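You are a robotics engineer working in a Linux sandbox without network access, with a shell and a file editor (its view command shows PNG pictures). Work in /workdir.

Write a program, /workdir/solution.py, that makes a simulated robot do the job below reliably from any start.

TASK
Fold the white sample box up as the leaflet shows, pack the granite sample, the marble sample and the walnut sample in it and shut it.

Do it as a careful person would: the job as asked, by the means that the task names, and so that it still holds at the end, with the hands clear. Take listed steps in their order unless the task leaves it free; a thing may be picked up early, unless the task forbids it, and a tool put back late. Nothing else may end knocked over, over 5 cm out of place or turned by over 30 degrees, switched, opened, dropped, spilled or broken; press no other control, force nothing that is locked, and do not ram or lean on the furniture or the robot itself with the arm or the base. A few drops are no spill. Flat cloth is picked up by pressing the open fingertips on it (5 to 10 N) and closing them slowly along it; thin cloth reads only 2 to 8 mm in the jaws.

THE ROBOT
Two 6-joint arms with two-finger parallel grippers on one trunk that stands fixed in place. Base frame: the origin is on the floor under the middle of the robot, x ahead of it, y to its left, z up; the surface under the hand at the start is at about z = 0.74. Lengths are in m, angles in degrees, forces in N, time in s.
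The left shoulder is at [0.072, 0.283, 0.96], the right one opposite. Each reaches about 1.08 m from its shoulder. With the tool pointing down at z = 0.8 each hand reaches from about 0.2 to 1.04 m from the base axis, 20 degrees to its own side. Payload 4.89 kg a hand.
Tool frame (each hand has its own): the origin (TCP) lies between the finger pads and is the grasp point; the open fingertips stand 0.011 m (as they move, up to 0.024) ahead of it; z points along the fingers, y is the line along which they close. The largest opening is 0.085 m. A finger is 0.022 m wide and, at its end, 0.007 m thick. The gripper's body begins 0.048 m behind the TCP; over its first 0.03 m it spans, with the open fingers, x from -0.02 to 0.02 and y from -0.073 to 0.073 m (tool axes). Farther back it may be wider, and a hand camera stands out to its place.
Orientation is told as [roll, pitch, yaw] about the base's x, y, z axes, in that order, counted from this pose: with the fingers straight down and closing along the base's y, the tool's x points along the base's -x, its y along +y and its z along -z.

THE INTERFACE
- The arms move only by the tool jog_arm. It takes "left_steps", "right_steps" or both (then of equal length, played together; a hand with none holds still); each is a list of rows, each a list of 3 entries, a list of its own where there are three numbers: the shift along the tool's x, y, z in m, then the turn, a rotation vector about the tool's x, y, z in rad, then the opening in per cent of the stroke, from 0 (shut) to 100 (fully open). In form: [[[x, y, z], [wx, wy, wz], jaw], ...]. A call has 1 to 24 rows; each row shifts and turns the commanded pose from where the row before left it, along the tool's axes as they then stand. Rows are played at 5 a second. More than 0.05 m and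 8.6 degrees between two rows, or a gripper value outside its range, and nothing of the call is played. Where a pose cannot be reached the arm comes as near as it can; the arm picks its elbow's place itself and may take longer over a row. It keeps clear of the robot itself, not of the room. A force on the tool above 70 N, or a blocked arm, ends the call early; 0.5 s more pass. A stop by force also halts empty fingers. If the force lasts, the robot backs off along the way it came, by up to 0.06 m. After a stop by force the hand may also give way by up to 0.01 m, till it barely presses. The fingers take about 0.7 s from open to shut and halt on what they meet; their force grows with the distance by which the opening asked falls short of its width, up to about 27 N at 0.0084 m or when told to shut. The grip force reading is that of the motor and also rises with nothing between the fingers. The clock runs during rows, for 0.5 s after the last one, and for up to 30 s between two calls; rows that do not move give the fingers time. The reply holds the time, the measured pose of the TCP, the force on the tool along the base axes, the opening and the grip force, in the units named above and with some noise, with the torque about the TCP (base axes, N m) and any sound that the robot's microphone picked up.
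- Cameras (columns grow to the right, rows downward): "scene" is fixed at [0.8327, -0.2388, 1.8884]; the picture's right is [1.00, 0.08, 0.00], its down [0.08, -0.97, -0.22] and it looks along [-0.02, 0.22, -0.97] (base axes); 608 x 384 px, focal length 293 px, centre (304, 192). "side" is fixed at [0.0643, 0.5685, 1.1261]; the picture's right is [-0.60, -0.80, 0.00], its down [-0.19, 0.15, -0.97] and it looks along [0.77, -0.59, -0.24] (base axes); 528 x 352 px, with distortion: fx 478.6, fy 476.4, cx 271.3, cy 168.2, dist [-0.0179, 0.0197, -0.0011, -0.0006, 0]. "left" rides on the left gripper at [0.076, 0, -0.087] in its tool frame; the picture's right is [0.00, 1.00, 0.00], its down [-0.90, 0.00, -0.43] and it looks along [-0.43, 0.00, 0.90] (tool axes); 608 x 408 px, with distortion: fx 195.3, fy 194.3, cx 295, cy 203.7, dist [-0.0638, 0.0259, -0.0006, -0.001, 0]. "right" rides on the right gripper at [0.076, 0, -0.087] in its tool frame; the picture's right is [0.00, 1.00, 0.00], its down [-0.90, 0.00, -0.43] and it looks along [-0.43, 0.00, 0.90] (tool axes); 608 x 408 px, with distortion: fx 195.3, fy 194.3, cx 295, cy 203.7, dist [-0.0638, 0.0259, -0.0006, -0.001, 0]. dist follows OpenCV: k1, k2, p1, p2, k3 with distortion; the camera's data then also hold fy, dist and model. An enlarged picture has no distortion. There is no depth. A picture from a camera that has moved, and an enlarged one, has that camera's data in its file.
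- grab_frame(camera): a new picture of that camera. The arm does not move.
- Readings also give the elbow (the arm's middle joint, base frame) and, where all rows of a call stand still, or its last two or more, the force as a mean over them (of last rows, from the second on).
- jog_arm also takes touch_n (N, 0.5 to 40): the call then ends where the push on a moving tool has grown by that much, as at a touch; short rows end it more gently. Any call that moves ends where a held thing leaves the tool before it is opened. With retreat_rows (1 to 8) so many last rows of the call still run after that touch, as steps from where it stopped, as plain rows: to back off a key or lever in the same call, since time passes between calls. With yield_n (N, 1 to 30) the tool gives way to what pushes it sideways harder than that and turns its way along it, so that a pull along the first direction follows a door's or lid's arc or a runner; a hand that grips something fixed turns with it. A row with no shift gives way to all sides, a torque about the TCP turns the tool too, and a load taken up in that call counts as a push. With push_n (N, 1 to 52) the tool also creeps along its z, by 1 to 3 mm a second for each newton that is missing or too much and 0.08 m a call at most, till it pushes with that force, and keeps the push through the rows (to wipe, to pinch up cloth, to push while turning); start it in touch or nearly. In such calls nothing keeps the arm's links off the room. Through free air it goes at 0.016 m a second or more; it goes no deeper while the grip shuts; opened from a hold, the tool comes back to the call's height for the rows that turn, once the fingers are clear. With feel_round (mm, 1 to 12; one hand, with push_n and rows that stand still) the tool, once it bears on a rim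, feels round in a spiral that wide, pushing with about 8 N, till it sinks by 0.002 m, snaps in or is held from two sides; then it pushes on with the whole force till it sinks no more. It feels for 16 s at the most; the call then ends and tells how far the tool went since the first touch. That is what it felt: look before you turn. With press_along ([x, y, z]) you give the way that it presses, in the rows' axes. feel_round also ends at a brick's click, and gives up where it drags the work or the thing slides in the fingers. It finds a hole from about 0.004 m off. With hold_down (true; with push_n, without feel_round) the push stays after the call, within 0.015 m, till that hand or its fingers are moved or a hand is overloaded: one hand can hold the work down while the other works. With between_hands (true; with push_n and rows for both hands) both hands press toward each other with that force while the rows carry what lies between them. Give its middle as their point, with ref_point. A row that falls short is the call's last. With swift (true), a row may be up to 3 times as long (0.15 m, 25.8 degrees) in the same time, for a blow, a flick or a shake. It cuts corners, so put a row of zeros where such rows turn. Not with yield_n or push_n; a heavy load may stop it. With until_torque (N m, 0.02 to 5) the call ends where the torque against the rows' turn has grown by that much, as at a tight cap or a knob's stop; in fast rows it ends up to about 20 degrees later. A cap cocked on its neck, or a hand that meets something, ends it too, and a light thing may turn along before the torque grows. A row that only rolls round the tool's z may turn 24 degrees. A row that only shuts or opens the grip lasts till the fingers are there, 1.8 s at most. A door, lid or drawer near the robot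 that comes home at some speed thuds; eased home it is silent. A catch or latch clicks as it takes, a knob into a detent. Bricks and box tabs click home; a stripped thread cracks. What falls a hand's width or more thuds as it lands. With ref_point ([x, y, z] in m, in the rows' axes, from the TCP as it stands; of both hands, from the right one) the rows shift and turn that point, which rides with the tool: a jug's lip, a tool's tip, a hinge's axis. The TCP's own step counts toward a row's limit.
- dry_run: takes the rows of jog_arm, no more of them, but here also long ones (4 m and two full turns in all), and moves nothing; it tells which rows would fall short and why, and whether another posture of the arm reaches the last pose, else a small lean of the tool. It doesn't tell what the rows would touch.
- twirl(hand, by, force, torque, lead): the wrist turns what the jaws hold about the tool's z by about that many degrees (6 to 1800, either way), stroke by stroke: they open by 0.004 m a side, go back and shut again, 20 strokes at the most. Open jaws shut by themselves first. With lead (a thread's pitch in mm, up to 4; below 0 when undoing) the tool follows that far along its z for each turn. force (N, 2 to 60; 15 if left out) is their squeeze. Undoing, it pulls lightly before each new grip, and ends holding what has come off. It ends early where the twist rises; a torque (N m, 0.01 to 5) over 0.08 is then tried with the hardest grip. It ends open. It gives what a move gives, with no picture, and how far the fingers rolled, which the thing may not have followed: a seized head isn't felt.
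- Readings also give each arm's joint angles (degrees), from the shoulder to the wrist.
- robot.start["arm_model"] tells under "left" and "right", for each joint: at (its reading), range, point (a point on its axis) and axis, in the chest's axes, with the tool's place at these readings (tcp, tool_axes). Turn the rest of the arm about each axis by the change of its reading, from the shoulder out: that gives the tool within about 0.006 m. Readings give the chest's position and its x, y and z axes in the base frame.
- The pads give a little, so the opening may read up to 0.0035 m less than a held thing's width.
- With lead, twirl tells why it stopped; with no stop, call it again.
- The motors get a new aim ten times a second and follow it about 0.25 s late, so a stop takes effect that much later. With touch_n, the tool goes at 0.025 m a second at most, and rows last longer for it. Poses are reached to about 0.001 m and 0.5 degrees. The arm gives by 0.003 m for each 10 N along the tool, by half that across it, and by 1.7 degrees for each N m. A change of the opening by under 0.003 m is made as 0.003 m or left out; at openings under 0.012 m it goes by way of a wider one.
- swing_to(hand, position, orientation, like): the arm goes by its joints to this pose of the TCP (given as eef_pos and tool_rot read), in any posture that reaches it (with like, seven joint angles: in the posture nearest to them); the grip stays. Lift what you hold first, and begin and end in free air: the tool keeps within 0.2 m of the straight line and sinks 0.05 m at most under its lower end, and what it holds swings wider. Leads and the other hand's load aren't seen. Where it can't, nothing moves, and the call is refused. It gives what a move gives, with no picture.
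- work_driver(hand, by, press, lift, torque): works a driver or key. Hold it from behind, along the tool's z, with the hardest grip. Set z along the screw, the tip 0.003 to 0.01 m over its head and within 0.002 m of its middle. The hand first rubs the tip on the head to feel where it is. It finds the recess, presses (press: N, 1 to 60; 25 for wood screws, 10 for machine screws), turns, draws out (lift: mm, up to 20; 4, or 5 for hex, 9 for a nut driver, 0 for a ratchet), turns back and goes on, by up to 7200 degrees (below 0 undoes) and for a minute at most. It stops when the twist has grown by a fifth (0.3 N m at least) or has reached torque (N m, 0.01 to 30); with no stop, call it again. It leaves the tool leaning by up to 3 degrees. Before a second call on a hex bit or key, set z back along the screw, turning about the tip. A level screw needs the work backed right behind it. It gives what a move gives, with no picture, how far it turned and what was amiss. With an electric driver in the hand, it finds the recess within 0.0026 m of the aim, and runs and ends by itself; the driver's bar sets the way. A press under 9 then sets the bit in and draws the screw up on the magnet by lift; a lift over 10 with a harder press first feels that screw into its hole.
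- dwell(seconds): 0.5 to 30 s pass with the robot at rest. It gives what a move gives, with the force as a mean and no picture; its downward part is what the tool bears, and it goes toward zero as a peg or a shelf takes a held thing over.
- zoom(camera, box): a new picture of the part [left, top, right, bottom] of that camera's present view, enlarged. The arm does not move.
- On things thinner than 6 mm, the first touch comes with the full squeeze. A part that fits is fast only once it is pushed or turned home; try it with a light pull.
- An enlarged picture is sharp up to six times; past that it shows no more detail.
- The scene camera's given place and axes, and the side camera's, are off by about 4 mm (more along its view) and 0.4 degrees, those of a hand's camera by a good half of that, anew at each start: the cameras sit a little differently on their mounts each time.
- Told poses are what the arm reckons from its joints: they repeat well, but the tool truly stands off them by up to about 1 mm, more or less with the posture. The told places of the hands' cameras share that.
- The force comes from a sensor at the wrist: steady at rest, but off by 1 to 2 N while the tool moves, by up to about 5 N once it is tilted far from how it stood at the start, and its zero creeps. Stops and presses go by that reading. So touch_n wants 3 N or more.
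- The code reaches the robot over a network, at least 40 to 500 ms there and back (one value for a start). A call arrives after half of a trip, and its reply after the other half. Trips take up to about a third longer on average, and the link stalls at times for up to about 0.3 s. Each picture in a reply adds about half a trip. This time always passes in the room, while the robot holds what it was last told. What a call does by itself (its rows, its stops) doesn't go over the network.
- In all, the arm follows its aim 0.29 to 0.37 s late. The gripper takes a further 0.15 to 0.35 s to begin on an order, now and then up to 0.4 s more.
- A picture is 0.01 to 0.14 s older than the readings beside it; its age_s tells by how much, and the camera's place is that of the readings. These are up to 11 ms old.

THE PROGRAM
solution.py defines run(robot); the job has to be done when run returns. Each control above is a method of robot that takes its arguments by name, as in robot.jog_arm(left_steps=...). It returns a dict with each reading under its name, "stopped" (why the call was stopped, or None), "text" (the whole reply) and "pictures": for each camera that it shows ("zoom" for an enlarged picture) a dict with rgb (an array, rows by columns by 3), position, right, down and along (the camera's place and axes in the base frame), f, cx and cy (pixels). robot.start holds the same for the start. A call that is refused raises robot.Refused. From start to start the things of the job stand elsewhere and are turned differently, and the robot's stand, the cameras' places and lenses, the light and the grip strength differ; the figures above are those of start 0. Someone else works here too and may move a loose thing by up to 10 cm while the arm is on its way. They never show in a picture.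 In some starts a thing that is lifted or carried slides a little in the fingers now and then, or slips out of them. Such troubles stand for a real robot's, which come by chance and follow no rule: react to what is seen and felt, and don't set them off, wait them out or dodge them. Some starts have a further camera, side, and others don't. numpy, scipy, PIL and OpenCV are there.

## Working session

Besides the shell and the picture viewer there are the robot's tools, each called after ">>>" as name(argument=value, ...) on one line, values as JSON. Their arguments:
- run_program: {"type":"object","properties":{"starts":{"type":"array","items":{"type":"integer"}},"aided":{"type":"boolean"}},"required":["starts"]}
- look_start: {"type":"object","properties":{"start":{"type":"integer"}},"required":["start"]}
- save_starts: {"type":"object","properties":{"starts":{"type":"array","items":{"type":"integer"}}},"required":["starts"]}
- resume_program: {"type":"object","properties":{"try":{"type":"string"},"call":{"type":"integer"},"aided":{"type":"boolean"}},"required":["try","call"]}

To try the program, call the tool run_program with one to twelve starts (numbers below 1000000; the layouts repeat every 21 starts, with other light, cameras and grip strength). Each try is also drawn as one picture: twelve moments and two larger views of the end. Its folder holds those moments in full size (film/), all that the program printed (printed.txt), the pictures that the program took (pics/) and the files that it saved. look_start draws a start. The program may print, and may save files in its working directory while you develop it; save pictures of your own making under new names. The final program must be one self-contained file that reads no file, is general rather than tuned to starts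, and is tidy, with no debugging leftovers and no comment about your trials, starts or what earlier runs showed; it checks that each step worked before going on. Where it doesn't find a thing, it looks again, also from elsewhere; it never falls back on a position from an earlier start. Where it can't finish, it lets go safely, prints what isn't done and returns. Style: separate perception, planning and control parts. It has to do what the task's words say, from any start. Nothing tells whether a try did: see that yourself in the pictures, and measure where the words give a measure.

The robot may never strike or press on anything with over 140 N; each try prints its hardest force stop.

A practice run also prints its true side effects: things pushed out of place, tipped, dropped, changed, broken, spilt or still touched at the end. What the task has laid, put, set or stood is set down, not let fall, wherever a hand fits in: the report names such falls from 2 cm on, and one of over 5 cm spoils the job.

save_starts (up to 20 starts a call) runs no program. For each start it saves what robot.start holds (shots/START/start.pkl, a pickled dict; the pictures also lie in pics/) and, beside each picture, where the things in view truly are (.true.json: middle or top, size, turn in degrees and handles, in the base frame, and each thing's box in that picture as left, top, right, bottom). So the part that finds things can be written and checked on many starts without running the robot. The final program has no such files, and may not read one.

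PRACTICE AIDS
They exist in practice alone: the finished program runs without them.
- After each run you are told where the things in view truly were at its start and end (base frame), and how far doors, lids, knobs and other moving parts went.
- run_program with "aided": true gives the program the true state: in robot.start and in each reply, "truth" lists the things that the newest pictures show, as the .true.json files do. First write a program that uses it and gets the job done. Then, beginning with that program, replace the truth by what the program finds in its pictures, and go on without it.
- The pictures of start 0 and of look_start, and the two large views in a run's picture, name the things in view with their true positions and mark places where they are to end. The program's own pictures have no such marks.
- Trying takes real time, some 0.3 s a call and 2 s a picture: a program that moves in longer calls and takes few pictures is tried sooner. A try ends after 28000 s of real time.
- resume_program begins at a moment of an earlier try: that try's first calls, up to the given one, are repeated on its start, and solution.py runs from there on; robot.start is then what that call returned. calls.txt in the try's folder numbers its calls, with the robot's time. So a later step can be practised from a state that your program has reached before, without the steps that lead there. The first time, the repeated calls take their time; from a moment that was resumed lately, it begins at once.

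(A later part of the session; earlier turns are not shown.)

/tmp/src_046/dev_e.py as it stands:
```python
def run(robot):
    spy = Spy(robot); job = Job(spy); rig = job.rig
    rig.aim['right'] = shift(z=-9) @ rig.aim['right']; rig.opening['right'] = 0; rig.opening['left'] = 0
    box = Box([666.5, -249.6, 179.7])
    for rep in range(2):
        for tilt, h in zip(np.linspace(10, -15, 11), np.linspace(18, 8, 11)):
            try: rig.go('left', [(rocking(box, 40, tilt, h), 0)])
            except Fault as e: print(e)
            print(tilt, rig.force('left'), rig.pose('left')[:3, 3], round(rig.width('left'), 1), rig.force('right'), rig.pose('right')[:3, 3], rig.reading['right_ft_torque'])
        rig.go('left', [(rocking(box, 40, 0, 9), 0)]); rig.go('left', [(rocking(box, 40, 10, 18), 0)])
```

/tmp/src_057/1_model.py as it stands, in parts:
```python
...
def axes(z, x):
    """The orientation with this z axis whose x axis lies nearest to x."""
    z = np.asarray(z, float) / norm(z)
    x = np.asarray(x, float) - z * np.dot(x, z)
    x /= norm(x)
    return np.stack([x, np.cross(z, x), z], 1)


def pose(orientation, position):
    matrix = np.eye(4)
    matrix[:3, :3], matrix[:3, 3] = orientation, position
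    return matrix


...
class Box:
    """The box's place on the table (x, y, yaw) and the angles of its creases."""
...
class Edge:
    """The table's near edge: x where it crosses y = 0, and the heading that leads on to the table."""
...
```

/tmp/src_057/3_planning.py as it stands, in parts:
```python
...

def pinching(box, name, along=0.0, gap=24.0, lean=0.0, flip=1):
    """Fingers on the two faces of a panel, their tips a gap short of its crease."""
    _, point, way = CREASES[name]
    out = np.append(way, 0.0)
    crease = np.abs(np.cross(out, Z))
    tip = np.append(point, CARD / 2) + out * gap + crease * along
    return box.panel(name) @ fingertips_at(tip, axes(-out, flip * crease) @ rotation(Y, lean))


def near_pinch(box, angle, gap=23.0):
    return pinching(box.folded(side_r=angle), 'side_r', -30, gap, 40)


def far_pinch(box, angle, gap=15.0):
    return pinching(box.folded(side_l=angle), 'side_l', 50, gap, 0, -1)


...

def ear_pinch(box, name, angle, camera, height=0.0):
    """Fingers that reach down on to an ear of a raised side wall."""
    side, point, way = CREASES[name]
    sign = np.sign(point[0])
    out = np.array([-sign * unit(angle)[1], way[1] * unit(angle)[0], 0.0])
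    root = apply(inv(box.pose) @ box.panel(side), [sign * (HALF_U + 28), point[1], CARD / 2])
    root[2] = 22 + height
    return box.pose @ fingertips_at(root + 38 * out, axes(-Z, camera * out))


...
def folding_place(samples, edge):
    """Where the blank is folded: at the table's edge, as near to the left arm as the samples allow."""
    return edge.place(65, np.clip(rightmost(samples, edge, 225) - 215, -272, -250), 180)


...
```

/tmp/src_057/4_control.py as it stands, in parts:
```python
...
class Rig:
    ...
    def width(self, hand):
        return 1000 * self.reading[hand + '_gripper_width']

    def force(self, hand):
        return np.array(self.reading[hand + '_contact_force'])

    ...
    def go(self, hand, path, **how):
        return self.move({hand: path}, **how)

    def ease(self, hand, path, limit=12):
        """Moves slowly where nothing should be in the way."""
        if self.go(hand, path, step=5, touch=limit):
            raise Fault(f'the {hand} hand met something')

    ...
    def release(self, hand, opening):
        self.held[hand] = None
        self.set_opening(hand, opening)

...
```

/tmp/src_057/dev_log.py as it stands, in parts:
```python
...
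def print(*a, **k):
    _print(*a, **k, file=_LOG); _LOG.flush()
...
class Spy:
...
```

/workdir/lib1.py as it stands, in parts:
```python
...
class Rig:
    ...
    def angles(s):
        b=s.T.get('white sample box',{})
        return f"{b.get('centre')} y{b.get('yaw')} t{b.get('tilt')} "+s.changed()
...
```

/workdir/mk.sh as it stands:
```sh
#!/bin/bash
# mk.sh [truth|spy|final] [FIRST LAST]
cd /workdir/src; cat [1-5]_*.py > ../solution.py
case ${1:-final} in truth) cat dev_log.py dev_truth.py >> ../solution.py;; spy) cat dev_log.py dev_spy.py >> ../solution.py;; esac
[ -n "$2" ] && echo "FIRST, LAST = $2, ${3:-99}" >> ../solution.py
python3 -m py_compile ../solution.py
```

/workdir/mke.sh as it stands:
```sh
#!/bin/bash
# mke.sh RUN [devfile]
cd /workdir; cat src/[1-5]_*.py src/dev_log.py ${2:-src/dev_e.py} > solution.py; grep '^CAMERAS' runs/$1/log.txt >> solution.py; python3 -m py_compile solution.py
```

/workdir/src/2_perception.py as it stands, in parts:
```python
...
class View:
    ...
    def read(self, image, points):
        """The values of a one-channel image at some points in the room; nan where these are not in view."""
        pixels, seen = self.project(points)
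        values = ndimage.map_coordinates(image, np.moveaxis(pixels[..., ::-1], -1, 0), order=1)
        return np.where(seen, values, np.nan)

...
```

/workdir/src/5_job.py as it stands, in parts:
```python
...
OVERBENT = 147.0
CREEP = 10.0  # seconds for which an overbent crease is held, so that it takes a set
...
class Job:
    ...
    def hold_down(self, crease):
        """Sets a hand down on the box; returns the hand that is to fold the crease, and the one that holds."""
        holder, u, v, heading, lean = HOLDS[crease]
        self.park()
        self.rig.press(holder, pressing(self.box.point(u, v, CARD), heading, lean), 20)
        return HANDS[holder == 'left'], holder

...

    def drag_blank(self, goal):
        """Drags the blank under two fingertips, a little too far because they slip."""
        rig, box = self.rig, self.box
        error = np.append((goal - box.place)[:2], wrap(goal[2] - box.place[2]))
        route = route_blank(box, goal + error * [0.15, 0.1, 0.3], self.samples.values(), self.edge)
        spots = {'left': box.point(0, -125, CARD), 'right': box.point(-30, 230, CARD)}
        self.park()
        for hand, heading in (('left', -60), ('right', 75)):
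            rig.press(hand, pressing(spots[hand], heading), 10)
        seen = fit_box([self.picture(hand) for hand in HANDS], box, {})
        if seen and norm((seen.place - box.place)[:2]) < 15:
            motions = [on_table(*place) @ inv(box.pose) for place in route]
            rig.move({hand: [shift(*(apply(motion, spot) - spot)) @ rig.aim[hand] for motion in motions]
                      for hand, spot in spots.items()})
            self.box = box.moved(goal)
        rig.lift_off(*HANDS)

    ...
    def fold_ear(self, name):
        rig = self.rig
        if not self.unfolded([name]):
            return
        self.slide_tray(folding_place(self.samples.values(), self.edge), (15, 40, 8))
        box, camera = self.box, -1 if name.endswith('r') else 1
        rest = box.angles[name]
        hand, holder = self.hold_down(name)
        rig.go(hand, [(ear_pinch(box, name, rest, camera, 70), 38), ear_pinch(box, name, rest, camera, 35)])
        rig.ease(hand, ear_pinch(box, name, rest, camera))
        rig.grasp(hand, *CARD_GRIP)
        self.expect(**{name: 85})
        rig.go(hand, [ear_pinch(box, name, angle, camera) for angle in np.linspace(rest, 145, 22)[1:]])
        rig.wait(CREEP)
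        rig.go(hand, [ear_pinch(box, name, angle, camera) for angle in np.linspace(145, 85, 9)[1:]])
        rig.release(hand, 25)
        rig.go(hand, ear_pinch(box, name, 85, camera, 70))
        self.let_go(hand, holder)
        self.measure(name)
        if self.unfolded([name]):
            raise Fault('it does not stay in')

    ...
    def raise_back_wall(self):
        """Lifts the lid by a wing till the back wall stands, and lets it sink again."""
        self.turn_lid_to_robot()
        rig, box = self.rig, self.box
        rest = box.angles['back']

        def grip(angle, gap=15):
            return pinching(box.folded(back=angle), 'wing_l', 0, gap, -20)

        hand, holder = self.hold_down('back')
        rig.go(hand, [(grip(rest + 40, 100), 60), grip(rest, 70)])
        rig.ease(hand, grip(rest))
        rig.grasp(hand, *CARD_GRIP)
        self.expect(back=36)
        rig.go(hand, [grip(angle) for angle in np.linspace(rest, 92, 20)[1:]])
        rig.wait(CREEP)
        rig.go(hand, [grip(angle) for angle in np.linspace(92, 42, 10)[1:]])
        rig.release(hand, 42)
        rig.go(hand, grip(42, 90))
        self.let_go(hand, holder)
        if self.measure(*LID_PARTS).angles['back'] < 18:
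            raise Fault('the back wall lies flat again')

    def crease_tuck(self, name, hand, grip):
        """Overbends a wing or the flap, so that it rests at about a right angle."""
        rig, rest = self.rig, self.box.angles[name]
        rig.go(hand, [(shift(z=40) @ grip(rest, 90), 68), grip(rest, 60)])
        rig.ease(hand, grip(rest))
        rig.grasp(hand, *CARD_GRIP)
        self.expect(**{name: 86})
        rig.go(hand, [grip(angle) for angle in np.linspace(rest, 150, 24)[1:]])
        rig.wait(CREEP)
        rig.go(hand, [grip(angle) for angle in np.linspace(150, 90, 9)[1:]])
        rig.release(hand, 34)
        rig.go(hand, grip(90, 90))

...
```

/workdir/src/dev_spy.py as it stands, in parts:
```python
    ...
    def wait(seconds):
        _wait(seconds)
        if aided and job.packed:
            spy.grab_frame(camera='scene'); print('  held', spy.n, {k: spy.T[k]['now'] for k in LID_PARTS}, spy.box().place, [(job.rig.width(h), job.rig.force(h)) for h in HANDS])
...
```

```bash
cd /workdir && cat > /tmp/dev_f.py <<'EOF'
def run(robot):
    spy = Spy(robot); job = Job(spy); rig = job.rig
    job.edge = Edge(602., -0.2); spy.grab_frame(camera='scene')
    T = spy.box(); print('true', T.place, T.angles['side_r'])
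    box = job.box = Box(folding_place([np.array([683., 89, 106]), np.array([802., 189, 73]), np.array([917., 185, 158])], job.edge)); print('goal', box.place)
    rig.held['left'] = 1; rig.opening['left'] = 0
    print('aim', rig.aim['left'][:3, 3], near_pinch(box, 0)[:3, 3])
    def show(tag):
        spy.grab_frame(camera='scene'); T = spy.T; r = rig.reading
        print(tag, f"now={T['side_r']['now']:.1f} (age {spy.t - T['side_r']['t']:.0f})", 'tilt', T['white sample box']['tilt'], 'F', rig.force('left'), 'M', [round(x, 3) for x in r['left_ft_torque']], 'w', round(rig.width('left'), 1), rig.pose('left')[:3, 3], rig.aim['left'][:3, 3], spy.box().place)
    rig.go('left', [near_pinch(box, angle) for angle in np.linspace(0, 128, 21)[1:]]); show(128)
    for a in (132, 136, 139, 142, 145, 147):
        try: rig.go('left', near_pinch(box, a), turn=2)
        except Fault as e: print('FAULT', e)
        show(a)
    spy.grab_frame(camera='right'); spy.grab_frame(camera='left')
    rig.wait(12); show('held')
    rig.go('left', [near_pinch(box, angle) for angle in np.linspace(OVERBENT, 86, 10)]); show(86)
EOF
./mke.sh 057_start31 /tmp/dev_f.py
```

```text
(no output)
```

>>> resume_program(try="057_start31", call=30, aided=true)

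```text
start 31: the program ran to its end; ended at 107 s after 21 calls; force stops 0; side effects: sample box right side is still touched; picture: runs/058_start31/film.png
truly, at the start (base frame, m): white sample box middle [0.832, -0.105, 0.741], turned -179.0 degrees; granite sample middle [0.682, 0.089, 0.75], turned -164.0 degrees; white sample box inside top [0.832, -0.107, 0.743], turned -179.0 degrees; marble sample middle [0.802, 0.189, 0.75], turned -17.0 degrees; walnut sample middle [0.917, 0.185, 0.75], turned 68.0 degrees; white sample box right back ear middle [0.716, -0.23, 0.741], turned to 0.0 degrees (shut 90.0, open 0.0); white sample box right side middle [0.713, -0.107, 0.741], turned to 0.0 degrees (shut 90.0, open 0.0); white sample box right lid wing middle [0.727, -0.351, 0.741], turned to 0.0 degrees (shut 90.0, open 0.0); white sample box right front ear middle [0.712, 0.018, 0.741], turned to 0.0 degrees (shut 90.0, open 0.0); white sample box inner wall middle [0.829, 0.067, 0.741], turned to 0.0 degrees (shut 90.0, open 0.0); white sample box wall top middle [0.829, 0.043, 0.741], turned to 0.0 degrees (shut 90.0, open 0.0); white sample box back wall middle [0.833, -0.229, 0.741], turned to -0.0 degrees (shut 90.0, open 0.0); white sample box front wall middle [0.83, 0.018, 0.741], turned to -0.0 degrees (shut 90.0, open 0.0); white sample box lid middle [0.835, -0.347, 0.741], turned to 0.0 degrees (shut 90.0, open 0.0)
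truly, at the end (base frame, m): white sample box middle [0.664, -0.25, 0.75], turned 180.0 degrees; granite sample middle [0.682, 0.089, 0.75], turned -164.0 degrees; white sample box inside top [0.664, -0.251, 0.752], turned 180.0 degrees; marble sample middle [0.802, 0.189, 0.75], turned -17.0 degrees; walnut sample middle [0.917, 0.185, 0.75], turned 68.0 degrees; white sample box right side middle [0.567, -0.249, 0.76], turned to 93.4 degrees (shut 90.0, open 0.0); white sample box right front ear middle [0.565, -0.124, 0.759], turned to -7.2 degrees (shut 90.0, open 0.0); white sample box front wall middle [0.665, -0.127, 0.75], turned to 0.4 degrees (shut 90.0, open 0.0); white sample box wall top middle [0.665, -0.102, 0.75], turned to 0.1 degrees (shut 90.0, open 0.0); white sample box inner wall middle [0.666, -0.077, 0.75], turned to -0.0 degrees (shut 90.0, open 0.0); white sample box right back ear middle [0.563, -0.371, 0.76], turned to -7.3 degrees (shut 90.0, open 0.0); white sample box back wall middle [0.663, -0.373, 0.751], turned to -0.7 degrees (shut 90.0, open 0.0); white sample box left side middle [0.781, -0.251, 0.765], turned to 0.3 degrees (shut 90.0, open 0.0); white sample box left front ear middle [0.782, -0.125, 0.765], turned to 0.3 degrees (shut 90.0, open 0.0); white sample box left back ear middle [0.78, -0.373, 0.766], turned to 0.1 degrees (shut 90.0, open 0.0); white sample box right lid wing middle [0.555, -0.493, 0.736], turned to 0.1 degrees (shut 90.0, open 0.0)
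truly, parts that move: white sample box right back ear turns from 90 (shut) to 0 (open) degrees: 0 at the start, -18.2 to 0 on the way, -7.3 at the end; white sample box right side turns from 90 (shut) to 0 (open) degrees: 0 at the start, 0 to 142.4 on the way, 93.4 at the end; white sample box right lid wing turns from 90 (shut) to 0 (open) degrees: 0 at the start, 0 to 0.1 on the way, 0.1 at the end; white sample box right front ear turns from 90 (shut) to 0 (open) degrees: 0 at the start, -18.3 to 0 on the way, -7.2 at the end; white sample box inner wall turns from 90 (shut) to 0 (open) degrees: 0 at the start, 0 to 0 on the way, -0 at the end; white sample box wall top turns from 90 (shut) to 0 (open) degrees: 0 at the start, 0 to 0.1 on the way, 0.1 at the end; white sample box back wall turns from 90 (shut) to 0 (open) degrees: -0 at the start, -0.7 to -0 on the way, -0.7 at the end; white sample box front wall turns from 90 (shut) to 0 (open) degrees: -0 at the start, -0 to 0.4 on the way, 0.4 at the end
```

```bash
cd /workdir && cat runs/058_start31/log.txt | cut -c1-260; ls runs/058_start31/pics | tail -8
```

```text
true [ 666.  -249.   179.9] 0.9
goal [ 666.1 -250.   179.8]
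aim [ 528.7 -203.5  740.2] [ 528.2 -203.9  741.5]
128 now=128.7 (age 0) tilt 0 F [-2.   0.5  8.1] M [0.02, 0.0, 0.07] w 2.7 [ 594.5 -203.9  776.9] [ 595.4 -204.1  774.3] [ 663.  -250.   179.9]
132 now=133.1 (age 0) tilt 0 F [-0.8  1.4  7.6] M [-0.06, 0.06, 0.08] w 2.7 [ 596.8 -203.9  774.7] [ 597.6 -204.1  772.4] [ 663.  -250.   179.9]
136 now=136.6 (age 0) tilt 0 F [-2.6  4.7  8.7] M [-0.15, 0.04, 0.08] w 2.7 [ 598.8 -203.9  772.7] [ 599.7 -204.1  770.4] [ 663.  -250.   179.9]
139 now=139.2 (age 0) tilt 0 F [-0.7  1.6  8.1] M [-0.07, -0.14, 0.05] w 3.2 [ 600.6 -204.   771.6] [ 601.2 -204.1  768.8] [ 663. -250.  180.]
142 now=141.7 (age 0) tilt 0 F [-2.6  2.  10.8] M [-0.08, -0.17, 0.14] w 3.2 [ 602.1 -203.8  769.5] [ 602.6 -204.1  767.1] [ 663.  -250.   179.9]
145 now=142.3 (age 0) tilt 0 F [2.4 2.9 8.7] M [0.21, -1.06, 0.32] w 3.2 [ 604.9 -203.9  769.6] [ 603.9 -204.1  765.4] [ 666.  -249.   180.1]
147 now=142.3 (age 0) tilt 0 F [-3.5  2.1 15.6] M [0.66, -2.13, 0.32] w 3.6 [ 606.1 -204.7  769.6] [ 604.7 -204.1  764.2] [ 667.  -249.   180.7]
held now=142.4 (age 0) tilt 0 F [-4.5  5.8 16.4] M [0.77, -2.21, 0.83] w 3.6 [ 607.8 -203.7  770. ] [ 604.7 -204.1  764.2] [ 669.  -249.   180.7]
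86 now=93.4 (age 0) tilt 7 F [0.5 3.2 3.8] M [0.11, 0.08, -0.06] w 2.7 [ 567.1 -203.3  782.2] [ 566.9 -204.   783. ] [ 664.  -250.   179.5]
059_right.json
059_right.png
060_left.json
060_left.png
063_scene.json
063_scene.png
065_scene.json
065_scene.png
```

```bash
cd /workdir && grep -n "OVERBENT\|rig.wait(CREEP" runs/057_start31/solution.py; for d in runs/057_*; do echo -n "$d "; grep -E "raise_far_side:128[56]" $d/trace.txt | sed -E 's/.*r[* ] (p=.*)/\1/' | tr '\n' '|'; grep -m1 "side_l=" $d/log.txt | sed -E 's/.*None//'; done
```

```text
1118:OVERBENT = 147.0
1254:        rig.go('left', [near_pinch(self.box, angle) for angle in np.linspace(rest, OVERBENT, 24)[1:]])
1255:        rig.wait(CREEP + 2)
1256:        rig.go('left', [near_pinch(self.box, angle) for angle in np.linspace(OVERBENT, 86, 10)])
1285:        rig.go('right', [far_pinch(box, angle) for angle in np.linspace(75, OVERBENT, 14)[1:]])
1286:        rig.wait(CREEP + 2)
1287:        rig.go('right', [far_pinch(box, angle) for angle in np.linspace(OVERBENT, 88, 10)])
1328:        rig.wait(CREEP)
1407:        rig.wait(CREEP)
1423:        rig.wait(CREEP)
1596:            rig.wait(CREEP)
runs/057_start23 p=[ 728.6 -299.4  766.1] F=[1.1 3.7 9.3] w=5.0/34 |p=[ 727.4 -299.2  763.9] F=[-1.5  3.3  5. ] w=2.6/32 | side_r=85 side_l=87 ear_fr=-5 ear_fl=-10 ear_br=-6 ear_bl=-11   
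runs/057_start26 p=[ 777.7 -298.9  766.8] F=[ 4.  -1.3  7.1] w=4.4/40 |p=[ 777.  -299.1  764.8] F=[ 3.3 -0.1  2.6] w=2.7/40 | side_r=85 side_l=87 ear_fr=-8 ear_fl=-10 ear_br=-9 ear_bl=-10   
runs/057_start27 p=[ 727.5 -299.4  766.4] F=[0.8 4.5 4. ] w=4.8/30 |p=[ 726.3 -299.9  764.2] F=[-2.2  2.6 -0.9] w=3.3/29 | side_r=85 side_l=88 ear_fr=-2 ear_fl=-10 ear_br=-4 ear_bl=-11   
runs/057_start28 p=[ 730.4 -300.   766.8] F=[2.3 0.7 9.5] w=5.0/25 |p=[ 729.4 -300.1  764.4] F=[-1.9  1.2  6. ] w=3.3/23 | side_r=84 side_l=87 ear_fr=-2 ear_fl=-10 ear_br=-4 ear_bl=-10   
runs/057_start29 p=[ 728.7 -300.1  766.1] F=[ 2.5  2.5 12.7] w=4.5/40 |p=[ 727.3 -300.2  764.1] F=[-1.1  1.7  7.9] w=2.7/38 | side_r=85 side_l=87 ear_fr=-9 ear_fl=-12 ear_br=-9 ear_bl=-12   
runs/057_start30 p=[ 727.5 -298.8  765.7] F=[-1.2  0.3  8. ] w=4.7/24 |p=[ 726.3 -298.8  763.8] F=[-4.   0.2  4.5] w=3.2/22 | side_r=85 side_l=87 ear_fl=-10 ear_br=-3 ear_bl=-10   
runs/057_start31 p=[ 728.6 -299.3  765.9] F=[ 4.6 -0.7  6.1] w=4.4/38 |p=[ 728.8 -299.3  763.1] F=[1.6 0.  2.2] w=2.7/36 | side_r=84 side_l=87 ear_fr=-5 ear_fl=-9 ear_br=-4 ear_bl=-11   
runs/057_start33 p=[ 726.  -299.6  766. ] F=[ 0.3 -1.2 10.3] w=4.4/40 |p=[ 725.4 -299.7  763.9] F=[-1.9 -0.3  5.2] w=2.9/38 | side_r=85 side_l=87 ear_fr=-8 ear_fl=-10 ear_br=-7 ear_bl=-11   
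runs/057_start35 p=[ 727.9 -317.   765.6] F=[-0.6 -1.3  6.5] w=4.8/32 |p=[ 727.5 -316.9  764.3] F=[-0.9  0.5  5.6] w=3.2/30 | side_r=84 side_l=86 ear_fr=-4 ear_fl=-11 ear_br=-4 ear_bl=-11   
runs/057_start41 p=[ 726.4 -299.8  767. ] F=[ 1.3 -0.4  6.7] w=5.1/21 |p=[ 726.8 -299.9  764.9] F=[-0.7 -0.2  3.2] w=3.3/19 | side_r=84 side_l=87 ear_fr=-3 ear_fl=-7 ear_br=-3 ear_bl=-9   
runs/057_start42 p=[ 727.2 -299.2  766.1] F=[ 2.   2.8 11.8] w=5.5/21 |p=[ 726.3 -299.1  763.9] F=[-0.3  2.5  6.9] w=3.2/18 | side_r=85 side_l=87 ear_fr=-2 ear_fl=-10 ear_br=-5 ear_bl=-10   
runs/057_start43 p=[ 728.3 -299.   766.5] F=[7.1 2.4 8.5] w=4.8/26 |p=[ 727.9 -299.3  764.1] F=[4.3 0.5 6.2] w=3.2/25 | side_r=84 side_l=87 ear_fr=-2 ear_fl=-9 ear_br=-3 ear_bl=-10   
```

```bash
cd /workdir && python3 - <<'EOF'
p='src/5_job.py'; s=open(p).read()
def rep(a,b):
    global s
    assert s.count(a)==1,(s.count(a),a)
    s=s.replace(a,b)
rep("OVERBENT = 147.0\n","")
rep("""    def drag_blank(self, goal):""","""    def overbend(self, hand, grip, start, most, end):
        \"\"\"Bends a pinched panel past its place, slowly at the last, holds it till it takes a set and eases back.\"\"\"
        self.rig.go(hand, [grip(angle) for angle in sweep(start, most - 12, 6) + sweep(most - 12, most, 1.5)])
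        self.rig.wait(CREEP)
        self.rig.go(hand, [grip(angle) for angle in sweep(most, end, 7)])

    def drag_blank(self, goal):""")
rep("""        rig.go('left', [near_pinch(self.box, angle) for angle in np.linspace(rest, OVERBENT, 24)[1:]])
        rig.wait(CREEP + 2)
        rig.go('left', [near_pinch(self.box, angle) for angle in np.linspace(OVERBENT, 86, 10)])
""","""        self.overbend('left', partial(near_pinch, self.box), rest, 144, 86)
""")
rep("""        rig.go('right', [far_pinch(box, angle) for angle in np.linspace(75, OVERBENT, 14)[1:]])
        rig.wait(CREEP + 2)
        rig.go('right', [far_pinch(box, angle) for angle in np.linspace(OVERBENT, 88, 10)])
""","""        self.overbend('right', partial(far_pinch, box), 75, 147, 88)
""")
rep("""        box, camera = self.box, -1 if name.endswith('r') else 1
        rest = box.angles[name]
        hand, holder = self.hold_down(name)
        rig.go(hand, [(ear_pinch(box, name, rest, camera, 70), 38), ear_pinch(box, name, rest, camera, 35)])
        rig.ease(hand, ear_pinch(box, name, rest, camera))
""","""        grip, rest = partial(ear_pinch, self.box, name), self.box.angles[name]
        hand, holder = self.hold_down(name)
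        rig.go(hand, [(grip(rest, 70), 38), grip(rest, 35)])
        rig.ease(hand, grip(rest))
""")
rep("""        rig.go(hand, [ear_pinch(box, name, angle, camera) for angle in np.linspace(rest, 145, 22)[1:]])
        rig.wait(CREEP)
        rig.go(hand, [ear_pinch(box, name, angle, camera) for angle in np.linspace(145, 85, 9)[1:]])
        rig.release(hand, 25)
        rig.go(hand, ear_pinch(box, name, 85, camera, 70))
""","""        self.overbend(hand, grip, rest, 145, 85)
        rig.release(hand, 25)
        rig.go(hand, grip(85, 70))
""")
rep("""        rig.go(hand, [grip(angle) for angle in np.linspace(rest, 92, 20)[1:]])
        rig.wait(CREEP)
        rig.go(hand, [grip(angle) for angle in np.linspace(92, 42, 10)[1:]])
""","""        self.overbend(hand, grip, rest, 92, 42)
""")
rep("""        rig.go(hand, [grip(angle) for angle in np.linspace(rest, 150, 24)[1:]])
        rig.wait(CREEP)
        rig.go(hand, [grip(angle) for angle in np.linspace(150, 90, 9)[1:]])
""","""        self.overbend(hand, grip, rest, 150, 90)
""")
open(p,'w').write(s)
p='src/3_planning.py'; s=open(p).read()
rep("def ear_pinch(box, name, angle, camera, height=0.0):","def ear_pinch(box, name, angle, height=0.0):")
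rep("axes(-Z, camera * out))","axes(-Z, -sign * out))")
rep("""def pinching(box, name""","""def sweep(start, end, step):
    \"\"\"Angles that lead from a start, which is left out, to an end in steps of at most some size.\"\"\"
    return list(np.linspace(start, end, int(abs(end - start) / step) + 2)[1:])


def pinching(box, name""")
open(p,'w').write(s)
EOF
grep -n "ear_pinch" -r src/*.py fake.py; awk 'length>120' src/[1-5]_*.py; cat src/2_perception.py
```

```text
src/3_planning.py:90:def near_pinch(box, angle, gap=23.0):
src/3_planning.py:104:def ear_pinch(box, name, angle, height=0.0):
src/5_job.py:147:        rig.go('left', [(near_pinch(self.box, 90, 200), 55), shift(-30) @ near_pinch(self.box, (90 + rest) / 2, 130),
src/5_job.py:148:                        near_pinch(self.box, rest, 70)])
src/5_job.py:149:        rig.ease('left', near_pinch(self.box, rest))
src/5_job.py:153:        rig.go('left', near_pinch(self.box, rest), step=5, turn=1)
src/5_job.py:154:        self.overbend('left', partial(near_pinch, self.box), rest, 144, 86)
src/5_job.py:166:        tipping = [tipped(angle) @ near_pinch(box, 86) for angle in np.linspace(0, tip, 12)]
src/5_job.py:180:        rig.go('left', [tipped(tip) @ near_pinch(box, 86, 90), shift(z=150) @ tipped(tip) @ near_pinch(box, 86, 120)])
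src/5_job.py:216:        grip, rest = partial(ear_pinch, self.box, name), self.box.angles[name]
# ======================================================================================
# Perception
# ======================================================================================

class Camera:
    """What has been learnt about a hand's camera: its error on the mount, and how card and table look."""

    def __init__(self):
        self.error = np.zeros(6)
        self.white = self.table = None


def mount_error(error):
    return pose(cv2.Rodrigues(np.radians(error[3:]))[0], error[:3])


class View:
    """A picture of a hand's camera."""

    def __init__(self, picture, camera, opening=STROKE):
        self.camera, self.rgb = camera, np.float32(picture['rgb'])
        gap, tips = np.interp(opening, [0, STROKE], [-0.05, 0.3]), np.interp(opening, [0, STROKE], [-0.02, 0.1])
        self.fingers = [gap, gap + 0.04, 0.58, 0.85, 1.6], [0.55, tips, tips, 0.4, 0.8]
        self.told = pose(np.stack([picture[axis] for axis in ('right', 'down', 'along')], 1),
                         1000 * np.array(picture['position']))
        self.focal = np.array([picture['f'], picture.get('fy', picture['f'])])
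        self.centre = np.array([picture['cx'], picture['cy']]) - 0.5
        self.distortion = picture.get('dist', [0] * 5)
        self.develop()

    def develop(self):
        """Works out the view's pose and how much like white card each pixel looks."""
        self.pose = self.told @ mount_error(self.camera.error)
        white = self.camera.white
        self.colour = self.rgb / (np.percentile(self.rgb, 95, (0, 1)) if white is None else white)
        light = self.colour.mean(2)
        tint = norm(cv2.GaussianBlur(self.colour - light[..., None], (0, 0), 0.8), axis=2)
        self.whiteness = light - (0 if white is None else 2.5) * tint
        if self.camera.table is not None:
            self.develop_cover(np.log(self.camera.table / white))

    def develop_cover(self, table):
        """Hue runs from 0 for the table's to 1 for grey, whatever the shade; cover is 1 where the table is hidden."""
        relative = np.log(np.maximum(cv2.GaussianBlur(self.colour, (0, 0), 0.8), 0.02)) - table
        toward_grey = table.mean() - table
        self.hue = relative @ toward_grey / max(toward_grey @ toward_grey, 1e-3)
        self.cover = np.clip(np.maximum(1.25 * self.hue - 0.25, 4 * relative.mean(2) - 1.4), 0, 1)

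    def project(self, points):
        """The pixels of some points, and whether these lie in the picture and clear of the fingers."""
        seen = apply(inv(self.pose), points)
        x, y = np.moveaxis(np.clip(seen[..., :2] / np.maximum(seen[..., 2:], 1), -2, 2), -1, 0)
        k1, k2, p1, p2, k3 = self.distortion
        r = x * x + y * y
        scale = 1 + r * (k1 + r * (k2 + r * k3))
        pixels = np.stack([x * scale + 2 * p1 * x * y + p2 * (r + 2 * x * x),
                           y * scale + 2 * p2 * x * y + p1 * (r + 2 * y * y)], -1) * self.focal + self.centre
        clear = y < np.interp(np.abs(x), *self.fingers)
        return pixels, clear & (pixels >= 1).all(-1) & (pixels <= np.array(self.rgb.shape[1::-1]) - 2).all(-1)

    def read(self, image, points):
        """The values of a one-channel image at some points in the room; nan where these are not in view."""
        pixels, seen = self.project(points)
        values = ndimage.map_coordinates(image, np.moveaxis(pixels[..., ::-1], -1, 0), order=1)
        return np.where(seen, values, np.nan)

    def read_colour(self, image, points):
        return np.stack([self.read(image[..., channel], points) for channel in range(3)], -1)


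def edge_table(spacing=7.0):
    """Points along all panels' edges: panel number, point, outward direction, whether it is a cut edge."""
    rows = []
    for number, (name, corners) in enumerate(OUTLINES.items()):
        for a, b in zip(corners, np.roll(corners, -1, 0)):
            count = max(1, int(norm(b - a) / spacing))
            out = level(bearing(b - a) - 90)
            for part in (np.arange(count) + 0.5) / count:
                point = a + part * (b - a)
                beyond = tuple(point + 0.5 * out[:2])
                cut = all(cv2.pointPolygonTest(np.float32(other), beyond, False) < 0 for other in OUTLINES.values())
                tab = 3 * (name == 'inner' and out[1] < -0.9 and 37 < abs(point[0]) < 71)
                if name != 'floor':
                    rows.append((number, np.append(point, CARD / 2) + tab * out, out, cut))
    return [np.array(column) for column in zip(*rows)]


def half_planes(corners, count=6):
    outs = [unit(bearing(b - a) - 90) for a, b in zip(corners, np.roll(corners, -1, 0))]
    return np.resize([[*out, -out @ corner] for out, corner in zip(outs, corners)], (count, 3))


EDGE_PANEL, EDGE_POINT, EDGE_OUT, EDGE_CUT = edge_table()
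PANEL_BOUNDS = np.array([half_planes(corners) for corners in OUTLINES.values()])
ROLLED = ((0, 0), (12, 25), (25, 50), (37, 72), (82, 97))  # rim and inner wall bend together
SWUNG = ((40, 85, 140, 180), (38, 47, 85, 90))  # slopes of a lid that has been swung over, and its back wall's angles
MOVES_WITH = np.array([[hangs_on(panel, crease) for crease in CREASES] for panel in PANELS])


def dot(a, b):
    return (a * b).sum(-1, keepdims=True)


def normalised(vectors):
    return vectors / np.maximum(norm(vectors, axis=-1, keepdims=True), 1e-9)


def card_depths(box, eye, points):
    """For each panel, how far behind each point the line of sight meets it; inf where it does not."""
    back = inv(np.array([box.panel(name) for name in PANELS]))
    eyes = (back[:, :3, :3] @ eye + back[:, :3, 3])[:, None]
    rays = normalised(points - eye) @ back[:, :3, :3].transpose(0, 2, 1)
    reach = (CARD / 2 - eyes[..., 2]) / np.where(np.abs(rays[..., 2]) < 1e-9, 1e-9, rays[..., 2])
    spots = eyes[..., :2] + reach[..., None] * rays[..., :2]
    inside = (spots @ PANEL_BOUNDS[..., :2].transpose(0, 2, 1) + PANEL_BOUNDS[:, None, :, 2] < 0).all(-1)
    return np.where(inside & (reach > 0), reach - norm(points - eye, axis=-1), np.inf)


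class Contour:
    """The places where a view should show white card ending: the box's outline and its brown cut edges."""

    def __init__(self, box, view, every=1):
        eye, panel, cut = view.pose[:3, 3], EDGE_PANEL[::every], EDGE_CUT[::every]
        poses = np.array([box.panel(name) for name in PANELS])[panel]
        point = np.einsum('nij,nj->ni', poses[:, :3, :3], EDGE_POINT[::every]) + poses[:, :3, 3]
        out, face = np.einsum('nij,nj->ni', poses[:, :3, :3], EDGE_OUT[::every]), poses[:, :3, 2]
        ray = normalised(point - eye)
        across = np.cross(np.cross(face, out), ray)
        length = norm(across, axis=-1)
        across = normalised(across * np.sign(dot(across, out)))
        shown = -np.sign(dot(ray, face)) * face
        border = point + CARD / 2 * np.where(cut[:, None], shown, across)
        depths = np.array([card_depths(box, eye, border + gap * across) for gap in (-2, 6)])
        depths[:, panel, np.arange(len(panel))] = np.inf
        backed, outline = np.isfinite(depths[0]).any(0), np.isinf(depths[1]).all(0)
        unhidden, brown = depths.min((0, 1)) > -3, cut & (dot(ray, out)[:, 0] < -0.3)
        inner = unhidden & (outline | brown) & ((np.abs(dot(ray, face)[:, 0]) > 0.12) | brown & backed)
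        outer = unhidden & brown & ~outline

        def both(first, second):
            return np.concatenate([first[inner], second[outer]])

        self.panel, self.outline = both(panel, panel), both(outline, outline)
        self.point, self.across = both(border, point - CARD / 2 * shown), both(across, -across)
        self.weight = both(length * np.where(cut & ~outer, 1, 0.6), length * 0.6)
        self.pixel = norm(self.point - eye, axis=-1) / view.focal[0]

    def profiles(self, view, offsets):
        """The whiteness across the contour, at so many pixels outward."""
        steps = (self.across * self.pixel[:, None])[:, None] * np.asarray(offsets)[:, None]
        return view.read(view.whiteness, self.point[:, None] + steps)

    def match(self, view, reach):
        """For each point, how many pixels outward the picture shows the edge, and how clearly (0 to 1)."""
        offsets = np.arange(-reach - 1.5, reach + 1.6, 0.5)
        values = self.profiles(view, offsets)
        drop = np.nan_to_num(values[:, :-4] - values[:, 4:])
        offsets, rows = offsets[2:-2], np.arange(len(drop))
        best = 1 + (np.sqrt(np.abs(drop)) * np.sign(drop) / (1 + (offsets / reach) ** 2))[:, 1:-1].argmax(1)
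        for _ in range(2):
            uphill = np.array([drop[rows, best + k] for k in (-1, 0, 1)]).argmax(0) - 1
            best = np.clip(best + uphill, 1, len(offsets) - 2)
        before, peak, after = (drop[rows, best + k] for k in (-1, 0, 1))
        found = offsets[best] + 0.25 * np.clip((after - before) / np.maximum(2 * peak - before - after, 1e-6), -1, 1)
        clearness = np.clip((peak - 0.05) / 0.12, 0, 1) * (peak >= np.maximum(before, after))
        return found, np.where(np.isnan(values).any(1), np.nan, clearness)


def agreement(views, box, every=2):
    """How well the pictures bear out a box; tolerant of a few pixels."""
    total = 0.0
    for view in views:
        contour = Contour(box, view, every)
        values = contour.profiles(view, (-5, -2.5, -1, 1, 2.5, 5))
        near = (values[:, [1, 2, 2]] - values[:, [3, 4, 3]]).max(1)
        near = np.clip(near / 0.2, 0, 1) * np.clip((values[:, 1:3].max(1) - 0.3) / 0.15, 0, 1)
        wide = np.where(contour.outline, np.clip((values[:, 0] - values[:, 5]) / 0.25, -1, 1), near)
        total += np.nansum(contour.weight * (0.6 * near + 0.4 * wide - 0.35))
    return total * every


def best_place(place, outlines, reach, turn, steps):
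    """The place near a given one at which outlines show the most contrast.

    An outline is a view, an image, points, and for each point the step across the outline.
    """
    span, turns = (np.arange(-(most // step), most // step + 1) * step for most, step in zip((reach, turn), steps))
    shifts = np.stack(np.meshgrid(span, span, [0]), -1).reshape(-1, 1, 3)
    scores = np.zeros((len(turns), len(shifts)))
    for row, angle in zip(scores, turns):
        motion = turn_about(np.append(place[:2], 0), Z, angle)
        for view, image, points, across in outlines:
            inside, outside = (view.read(image, apply(motion, points + side * across) + shifts) for side in (-1, 1))
            row += np.nansum(np.clip(inside - outside, -0.5, 0.5), 1)
    best = np.unravel_index(scores.argmax(), scores.shape)
    return place + shifts[best[1], 0] + Z * turns[best[0]]


def search_place(views, box, reach, turn, steps):
    outlines = []
    for view in views:
        contour = Contour(box, view, 4)
        points, across = contour.point[contour.outline], contour.across[contour.outline]
        outlines.append((view, view.whiteness, points, across * steps[0]))
    return box.moved(best_place(box.place, outlines, reach, turn, steps))


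def search_angles(views, box, free):
    """Tries each free crease up to the most that it may be folded; the angle that was expected wins a tie."""
    for name, most in free.items():
        if name == 'front':
            trials = [box.folded(front=angle, rim=rim, inner=inner) for rim, inner in ROLLED
                      for angle in np.arange(0, 97, 3)]
        else:
            step = 1.5 if name in ('back', 'lid') else 3
            trials = [box.folded(**{name: angle}) for angle in np.arange(-24, most, step)]
        if name == 'back' and box.slope > 55:
            for slope in np.arange(40, 184, 1.5):
                back = np.interp(slope, *SWUNG)
                trials.append(box.folded(back=back, lid=slope - back))
        box = max([box] + trials, key=lambda trial: agreement(views, trial) + 1.5 * (trial is box))
    return box


def refine(views, box, free, mount=(0.0, 0.0)):
    """Fits place and angles to the edges in the pictures; each view may be a little off its pose.

    With mount (mm, degrees), all views of a camera may also be off together by about that much.
    Returns the box, the views' errors and the share of the box's edges that was found.
    """
    together = np.array([[a.camera is b.camera for a in views] for b in views])
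    alone = np.tile(np.repeat((0.7, 0.08), 3), len(views))
    spread = np.kron(together, np.diag(np.repeat(mount, 3) ** 2)) + np.diag(alone ** 2)
    leeway = np.array([100.0] * 3 + [15.0 if name in free else 1.5 for name in CREASES])
    prior = linalg.block_diag(np.diag(leeway ** -2), inv(spread))
    start = np.concatenate([box.place, [box.angles[name] for name in CREASES], np.zeros(6 * len(views))])
    state, first, poses = start.copy(), 3 + len(CREASES), [view.pose for view in views]
    for reach in (7, 5, 4, 3, 2, 2):
        normal, pull = prior.copy(), prior @ (start - state)
        found = expected = 0.0
        pivots, hinges = map(np.array, zip(*map(box.crease, CREASES)))
        for number, view in enumerate(views):
            own = slice(first + 6 * number, first + 6 * number + 6)
            view.pose = poses[number] @ mount_error(state[own])
            contour = Contour(box, view)
            offset, clearness = contour.match(view, reach)
            point, across = contour.point, contour.across / contour.pixel[:, None]
            slopes = np.zeros((len(point), len(state)))
            slopes[:, :2] = across[:, :2]
            slopes[:, 2] = np.radians(np.cross(point - box.pose[:3, 3], across)[:, 2])
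            slopes[:, 3:first] = np.radians(dot(np.cross(point[:, None] - pivots, across[:, None]), hinges)[..., 0])
            slopes[:, 3:first] *= MOVES_WITH[contour.panel]
            moment = np.radians(np.cross(point - view.pose[:3, 3], across))
            slopes[:, own] = -np.hstack([across @ view.pose[:3, :3], moment @ view.pose[:3, :3]])
            weight = contour.weight * np.nan_to_num(clearness) / (1 + (3 * offset / reach) ** 2)
            normal += slopes.T @ (weight[:, None] * slopes)
            pull += slopes.T @ (weight * offset)
            found += contour.weight @ (np.nan_to_num(clearness) * (np.abs(offset) < 1.3))
            expected += contour.weight @ ~np.isnan(clearness)
            view.pose = poses[number]
        state += np.linalg.solve(normal, pull)
        box = Box(state[:3], dict(zip(CREASES, state[3:first])))
    return box, state[first:].reshape(-1, 6), found / max(expected, 40)


def level_grid(xs, ys, z):
    return np.stack(np.meshgrid(xs, ys, [z], indexing='ij'), -1)[:, :, 0]


def cast(view, points, z):
    """Where the lines of sight through some points meet a level plane."""
    eye = view.pose[:3, 3]
    return eye + (points - eye) * (z - eye[2]) / (points[:, 2:] - eye[2])


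def sample_silhouette(view, place, step):
    """A sample's outline in a view, as best_place takes it."""
    foot = sample_outline(place, SAMPLE[1])
    corners = np.vstack([np.pad(foot, ((0, 0), (0, 1)), constant_values=TABLE + z) for z in (0, SAMPLE[2])])
    hull = cv2.convexHull(np.float32(cast(view, corners, SAMPLE_MIDDLE)[:, :2]))[:, 0]
    rows = [(np.append(a + part * (b - a), SAMPLE_MIDDLE), step * level(bearing(b - a) - 90))
            for a, b in zip(hull, np.roll(hull, -1, 0))
            for part in np.arange(2.5, norm(b - a), 5) / norm(b - a)]
    return [view, view.cover, *map(np.array, zip(*rows))]


def map_table(views, box, xs, ys, z):
    """Maps of a level plane: where the table is covered, and where it is bare or only hidden by the box."""
    total, seen, boxed = np.zeros((3, len(xs), len(ys)), np.float32)
    for view in views:
        cover = view.read(view.cover, level_grid(xs, ys, z))
        for name in PANELS:
            corners = (cast(view, box.corners(name), z)[:, 1::-1] - [ys[0], xs[0]]) / [ys[1] - ys[0], xs[1] - xs[0]]
            for image, value in ((cover, np.nan), (boxed, 1)):
                cv2.fillConvexPoly(image, np.int32(np.round(corners)), value)
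        total += np.nan_to_num(cover)
        seen += ~np.isnan(cover)
    return total / np.maximum(seen, 1), np.where(seen > 0, 1 - total / np.maximum(seen, 1), 0.8 * boxed)


def find_edge(views, box):
    """The straight line before the box beyond which the table begins."""
    xs, ys = np.arange(-450, 0) + box.place[0], np.arange(-700, 300, 5.0)
    covered, bare = map_table(views, box, xs, ys, TABLE)
    steps = np.roll(covered, 4, 0) * np.roll(bare * (bare + covered > 0.9), -4, 0)
    steps = ndimage.uniform_filter1d(steps, 8, 0)
    headings, (rows, columns) = np.arange(-12, 12, 0.2), np.indices(steps.shape)
    scores = np.array([ndimage.map_coordinates(steps, [rows - ys * slope, columns], order=1).mean(1)
                       for slope in np.tan(np.radians(headings))])
    best = np.unravel_index(scores.argmax(), scores.shape)
    if scores[best] < 0.15:
        raise Fault("the table's edge is not in sight")
    return Edge(xs[best[1]] - 2, headings[best[0]])  # blur spreads the floor's strong hue on to the table


def band_means(image, cell, size, yaw, near, far):
    """For a rectangle about each cell of a map, the means over four bands that lie so far outside its sides."""
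    span = np.arange(-72, 73, cell)
    local = (level_grid(span, span, 0) @ rotation(Z, yaw))[..., :2]
    beyond = np.abs(local) - np.divide(size, 2)
    bands = [(near < beyond[..., k]) & (beyond[..., k] < far) & (beyond[..., 1 - k] < 0) & (sign * local[..., k] >= 0)
             for k in (0, 1) for sign in (-1, 1)]
    return np.array([cv2.filter2D(image, -1, band / band.sum(), borderType=cv2.BORDER_REPLICATE) for band in bands])


def sample_candidates(views, box, edge, cell=3.0):
    """Places outside the box where something of a sample's size has bare table on three sides, clearest first."""
    xs, ys = np.arange(edge.x - 60, edge.x + 560, cell), np.arange(-600, 540, cell)
    grid = level_grid(xs, ys, SAMPLE_MIDDLE)
    covered, bare = map_table(views, box, xs, ys, SAMPLE_MIDDLE)
    yaws, scores = np.arange(0, 180, 10), []
    for yaw in yaws:
        inside = band_means(covered, cell, SAMPLE[:2], yaw, -np.inf, 0).mean(0)
        sides = np.sort(band_means(bare, cell, SAMPLE[:2], yaw, 7, 19), 0)
        scores.append(inside + 0.2 * sides[0] + 0.8 * sides[1] - 1)
    score, yaw = np.max(scores, 0) * (edge.distance(grid) > 0), yaws[np.argmax(scores, 0)]
    while score.max() > 0.56:
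        best = np.unravel_index(score.argmax(), score.shape)
        yield np.append(grid[best][:2], yaw[best])
        score[norm(grid - grid[best], axis=-1) < SAMPLE[1] - 3] = 0


def fit_sample(views, place):
    for reach, turn, steps in ((12, 15, (3, 3)), (3, 3, (1, 1))):
        outlines = [sample_silhouette(view, place, steps[0] + 1) for view in views]
        place = best_place(place, outlines, reach, turn, steps)
    return place


def sample_shift(view, place):
    """How far along its length a sample between the fingers lies from a place."""
    def contrast(along):
        _, image, points, across = sample_silhouette(view, place + along * level(place[2]), 2)
        return np.nansum(view.read(image, points - across) - view.read(image, points + across))

    return max(np.arange(-60, 61, 2), key=contrast)


def material(views, place):
    """Tells the samples apart: walnut is red, marble is light, granite is neither."""
    top = apply(on_table(*place), level_grid(np.linspace(-38, 38, 20), np.linspace(-16, 16, 9), SAMPLE[2]))
    hue = np.nanmedian([view.read(view.hue, top) for view in views])
    light = np.nanmedian([view.read(view.colour.mean(2), top) for view in views])
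    return 'walnut' if hue > 1.8 else 'marble' if light > 0.68 else 'granite'


def find_samples(views, box, edge):
    """The places of the samples that are seen lying on the table."""
    samples = {}
    for place in sample_candidates(views, box, edge):
        place = fit_sample(views, place)
        samples.setdefault(material(views, place), place)
    return samples


def likeness(view, grid, name):
    """A map in which a sample stands out from card and table: by its hue, its light or its speckles."""
    light, cover, hue = (np.nan_to_num(view.read(image, grid)) for image in (view.colour.mean(2), view.cover, view.hue))
    red = np.clip(hue - 1.3, 0, 1)
    speckles = np.clip(np.abs(light - cv2.GaussianBlur(light, (0, 0), 1.5)) / 0.08, 0, 1)
    return {'walnut': red, 'marble': 3 * light * cover * (1 - red), 'granite': speckles}[name]


def find_stray(view, box, name, cell=2.0):
    """The place of a sample that lies, leans or stands in the tray or by it, seen from above; or None."""
    grid = apply(box.pose, level_grid(np.arange(-110, 190, cell), np.arange(-140, 130, cell), 32))
    image, best, place = likeness(view, grid, name), 0.45, None
    for size in SEEN_FROM_ABOVE:
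        for yaw in range(0, 180, 6):
            inside, outside = (band_means(image, cell, size, yaw, *band) for band in ((-9, 0), (1, 7)))
            contrasts = np.tanh((inside - outside) / 0.5)
            scores = (contrasts.min(0) + contrasts.mean(0)) / 2
            if scores.max() > best:
                best, place = scores.max(), np.append(grid.reshape(-1, 3)[scores.argmax(), :2], box.place[2] + yaw)
    return place


def fit_box(views, guess, free):
    """The box as the pictures show it, or None; it is sought near the guess first, then farther off."""
    best, most = None, 0.57
    for reach, turn, steps in ((0, 0, (1, 1)), (140, 60, (10, 5))):
        box = search_place(views, guess, reach, turn, steps)
        box = search_angles(views, search_place(views, box, 28, 6, (7, 2)), free)
        fitted, _, found = refine(views, box, free)
        if found > most:
            best, most = box.moved(fitted.place).folded(**{name: fitted.angles[name] for name in free}), found
        if found > 0.77:
            break
    return best


def find_blank(views):
    """Seeks the flat blank all over the table and learns from it how card and table look to each camera."""
    box = search_place(views, Box([800, -180, 180]), 260, 180, (20, 8))
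    box = search_place(views, box, 21, 8, (7, 2))
    card = apply(box.pose, level_grid(np.arange(-80, 81, 10), np.arange(-170, 320, 10), CARD))
    table = np.vstack([box.point(u, v) for u in (-190, -160, 160, 190) for v in range(-200, 400, 10)]
                      + [box.point(u, v) for u in range(-190, 200, 10) for v in (-260, -240, -220, 400, 420, 440)])
    for view in views:
        view.camera.white = np.nanmedian(view.read_colour(view.rgb, card), (0, 1))
        view.camera.table = np.nanmedian(view.read_colour(view.rgb, table), 0)
        if not (view.camera.white > view.camera.table).all():
            view.camera.white = view.camera.table = None
            return None
    return calibrate(views, box)


def calibrate(views, blank):
    """Learns from pictures of the blank how the cameras sit on their mounts; returns the blank, or None."""
    for view in views:
        view.camera.error = np.zeros(6)
        view.develop()
    blank, errors, found = refine(views, blank, (), (2.3, 0.25))
    if found < 0.75:
        return None
    for view in views:
        view.camera.error = errors[[other.camera is view.camera for other in views]].mean(0)
        view.develop()
    return blank
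```

```bash
cd /workdir && ./mk.sh final && timeout 500 python3 fake.py all 0 4 2>&1 | tail -12 | cut -c1-200; python3 -m pyflakes solution.py 2>&1 | head; wc -l solution.py; cp -r src /tmp/src_059
```

```text
start 0
  route 27 clear 65 72
  flap left (35, -1)
The samples are packed and the box is shut.
  t 933 calls 243 pics 45
start 4
  route 27 clear 36 32
  flap left (35, -1)
The samples are packed and the box is shut.
  t 935 calls 244 pics 45
python3.13: No module named pyflakes
1724 solution.py
```

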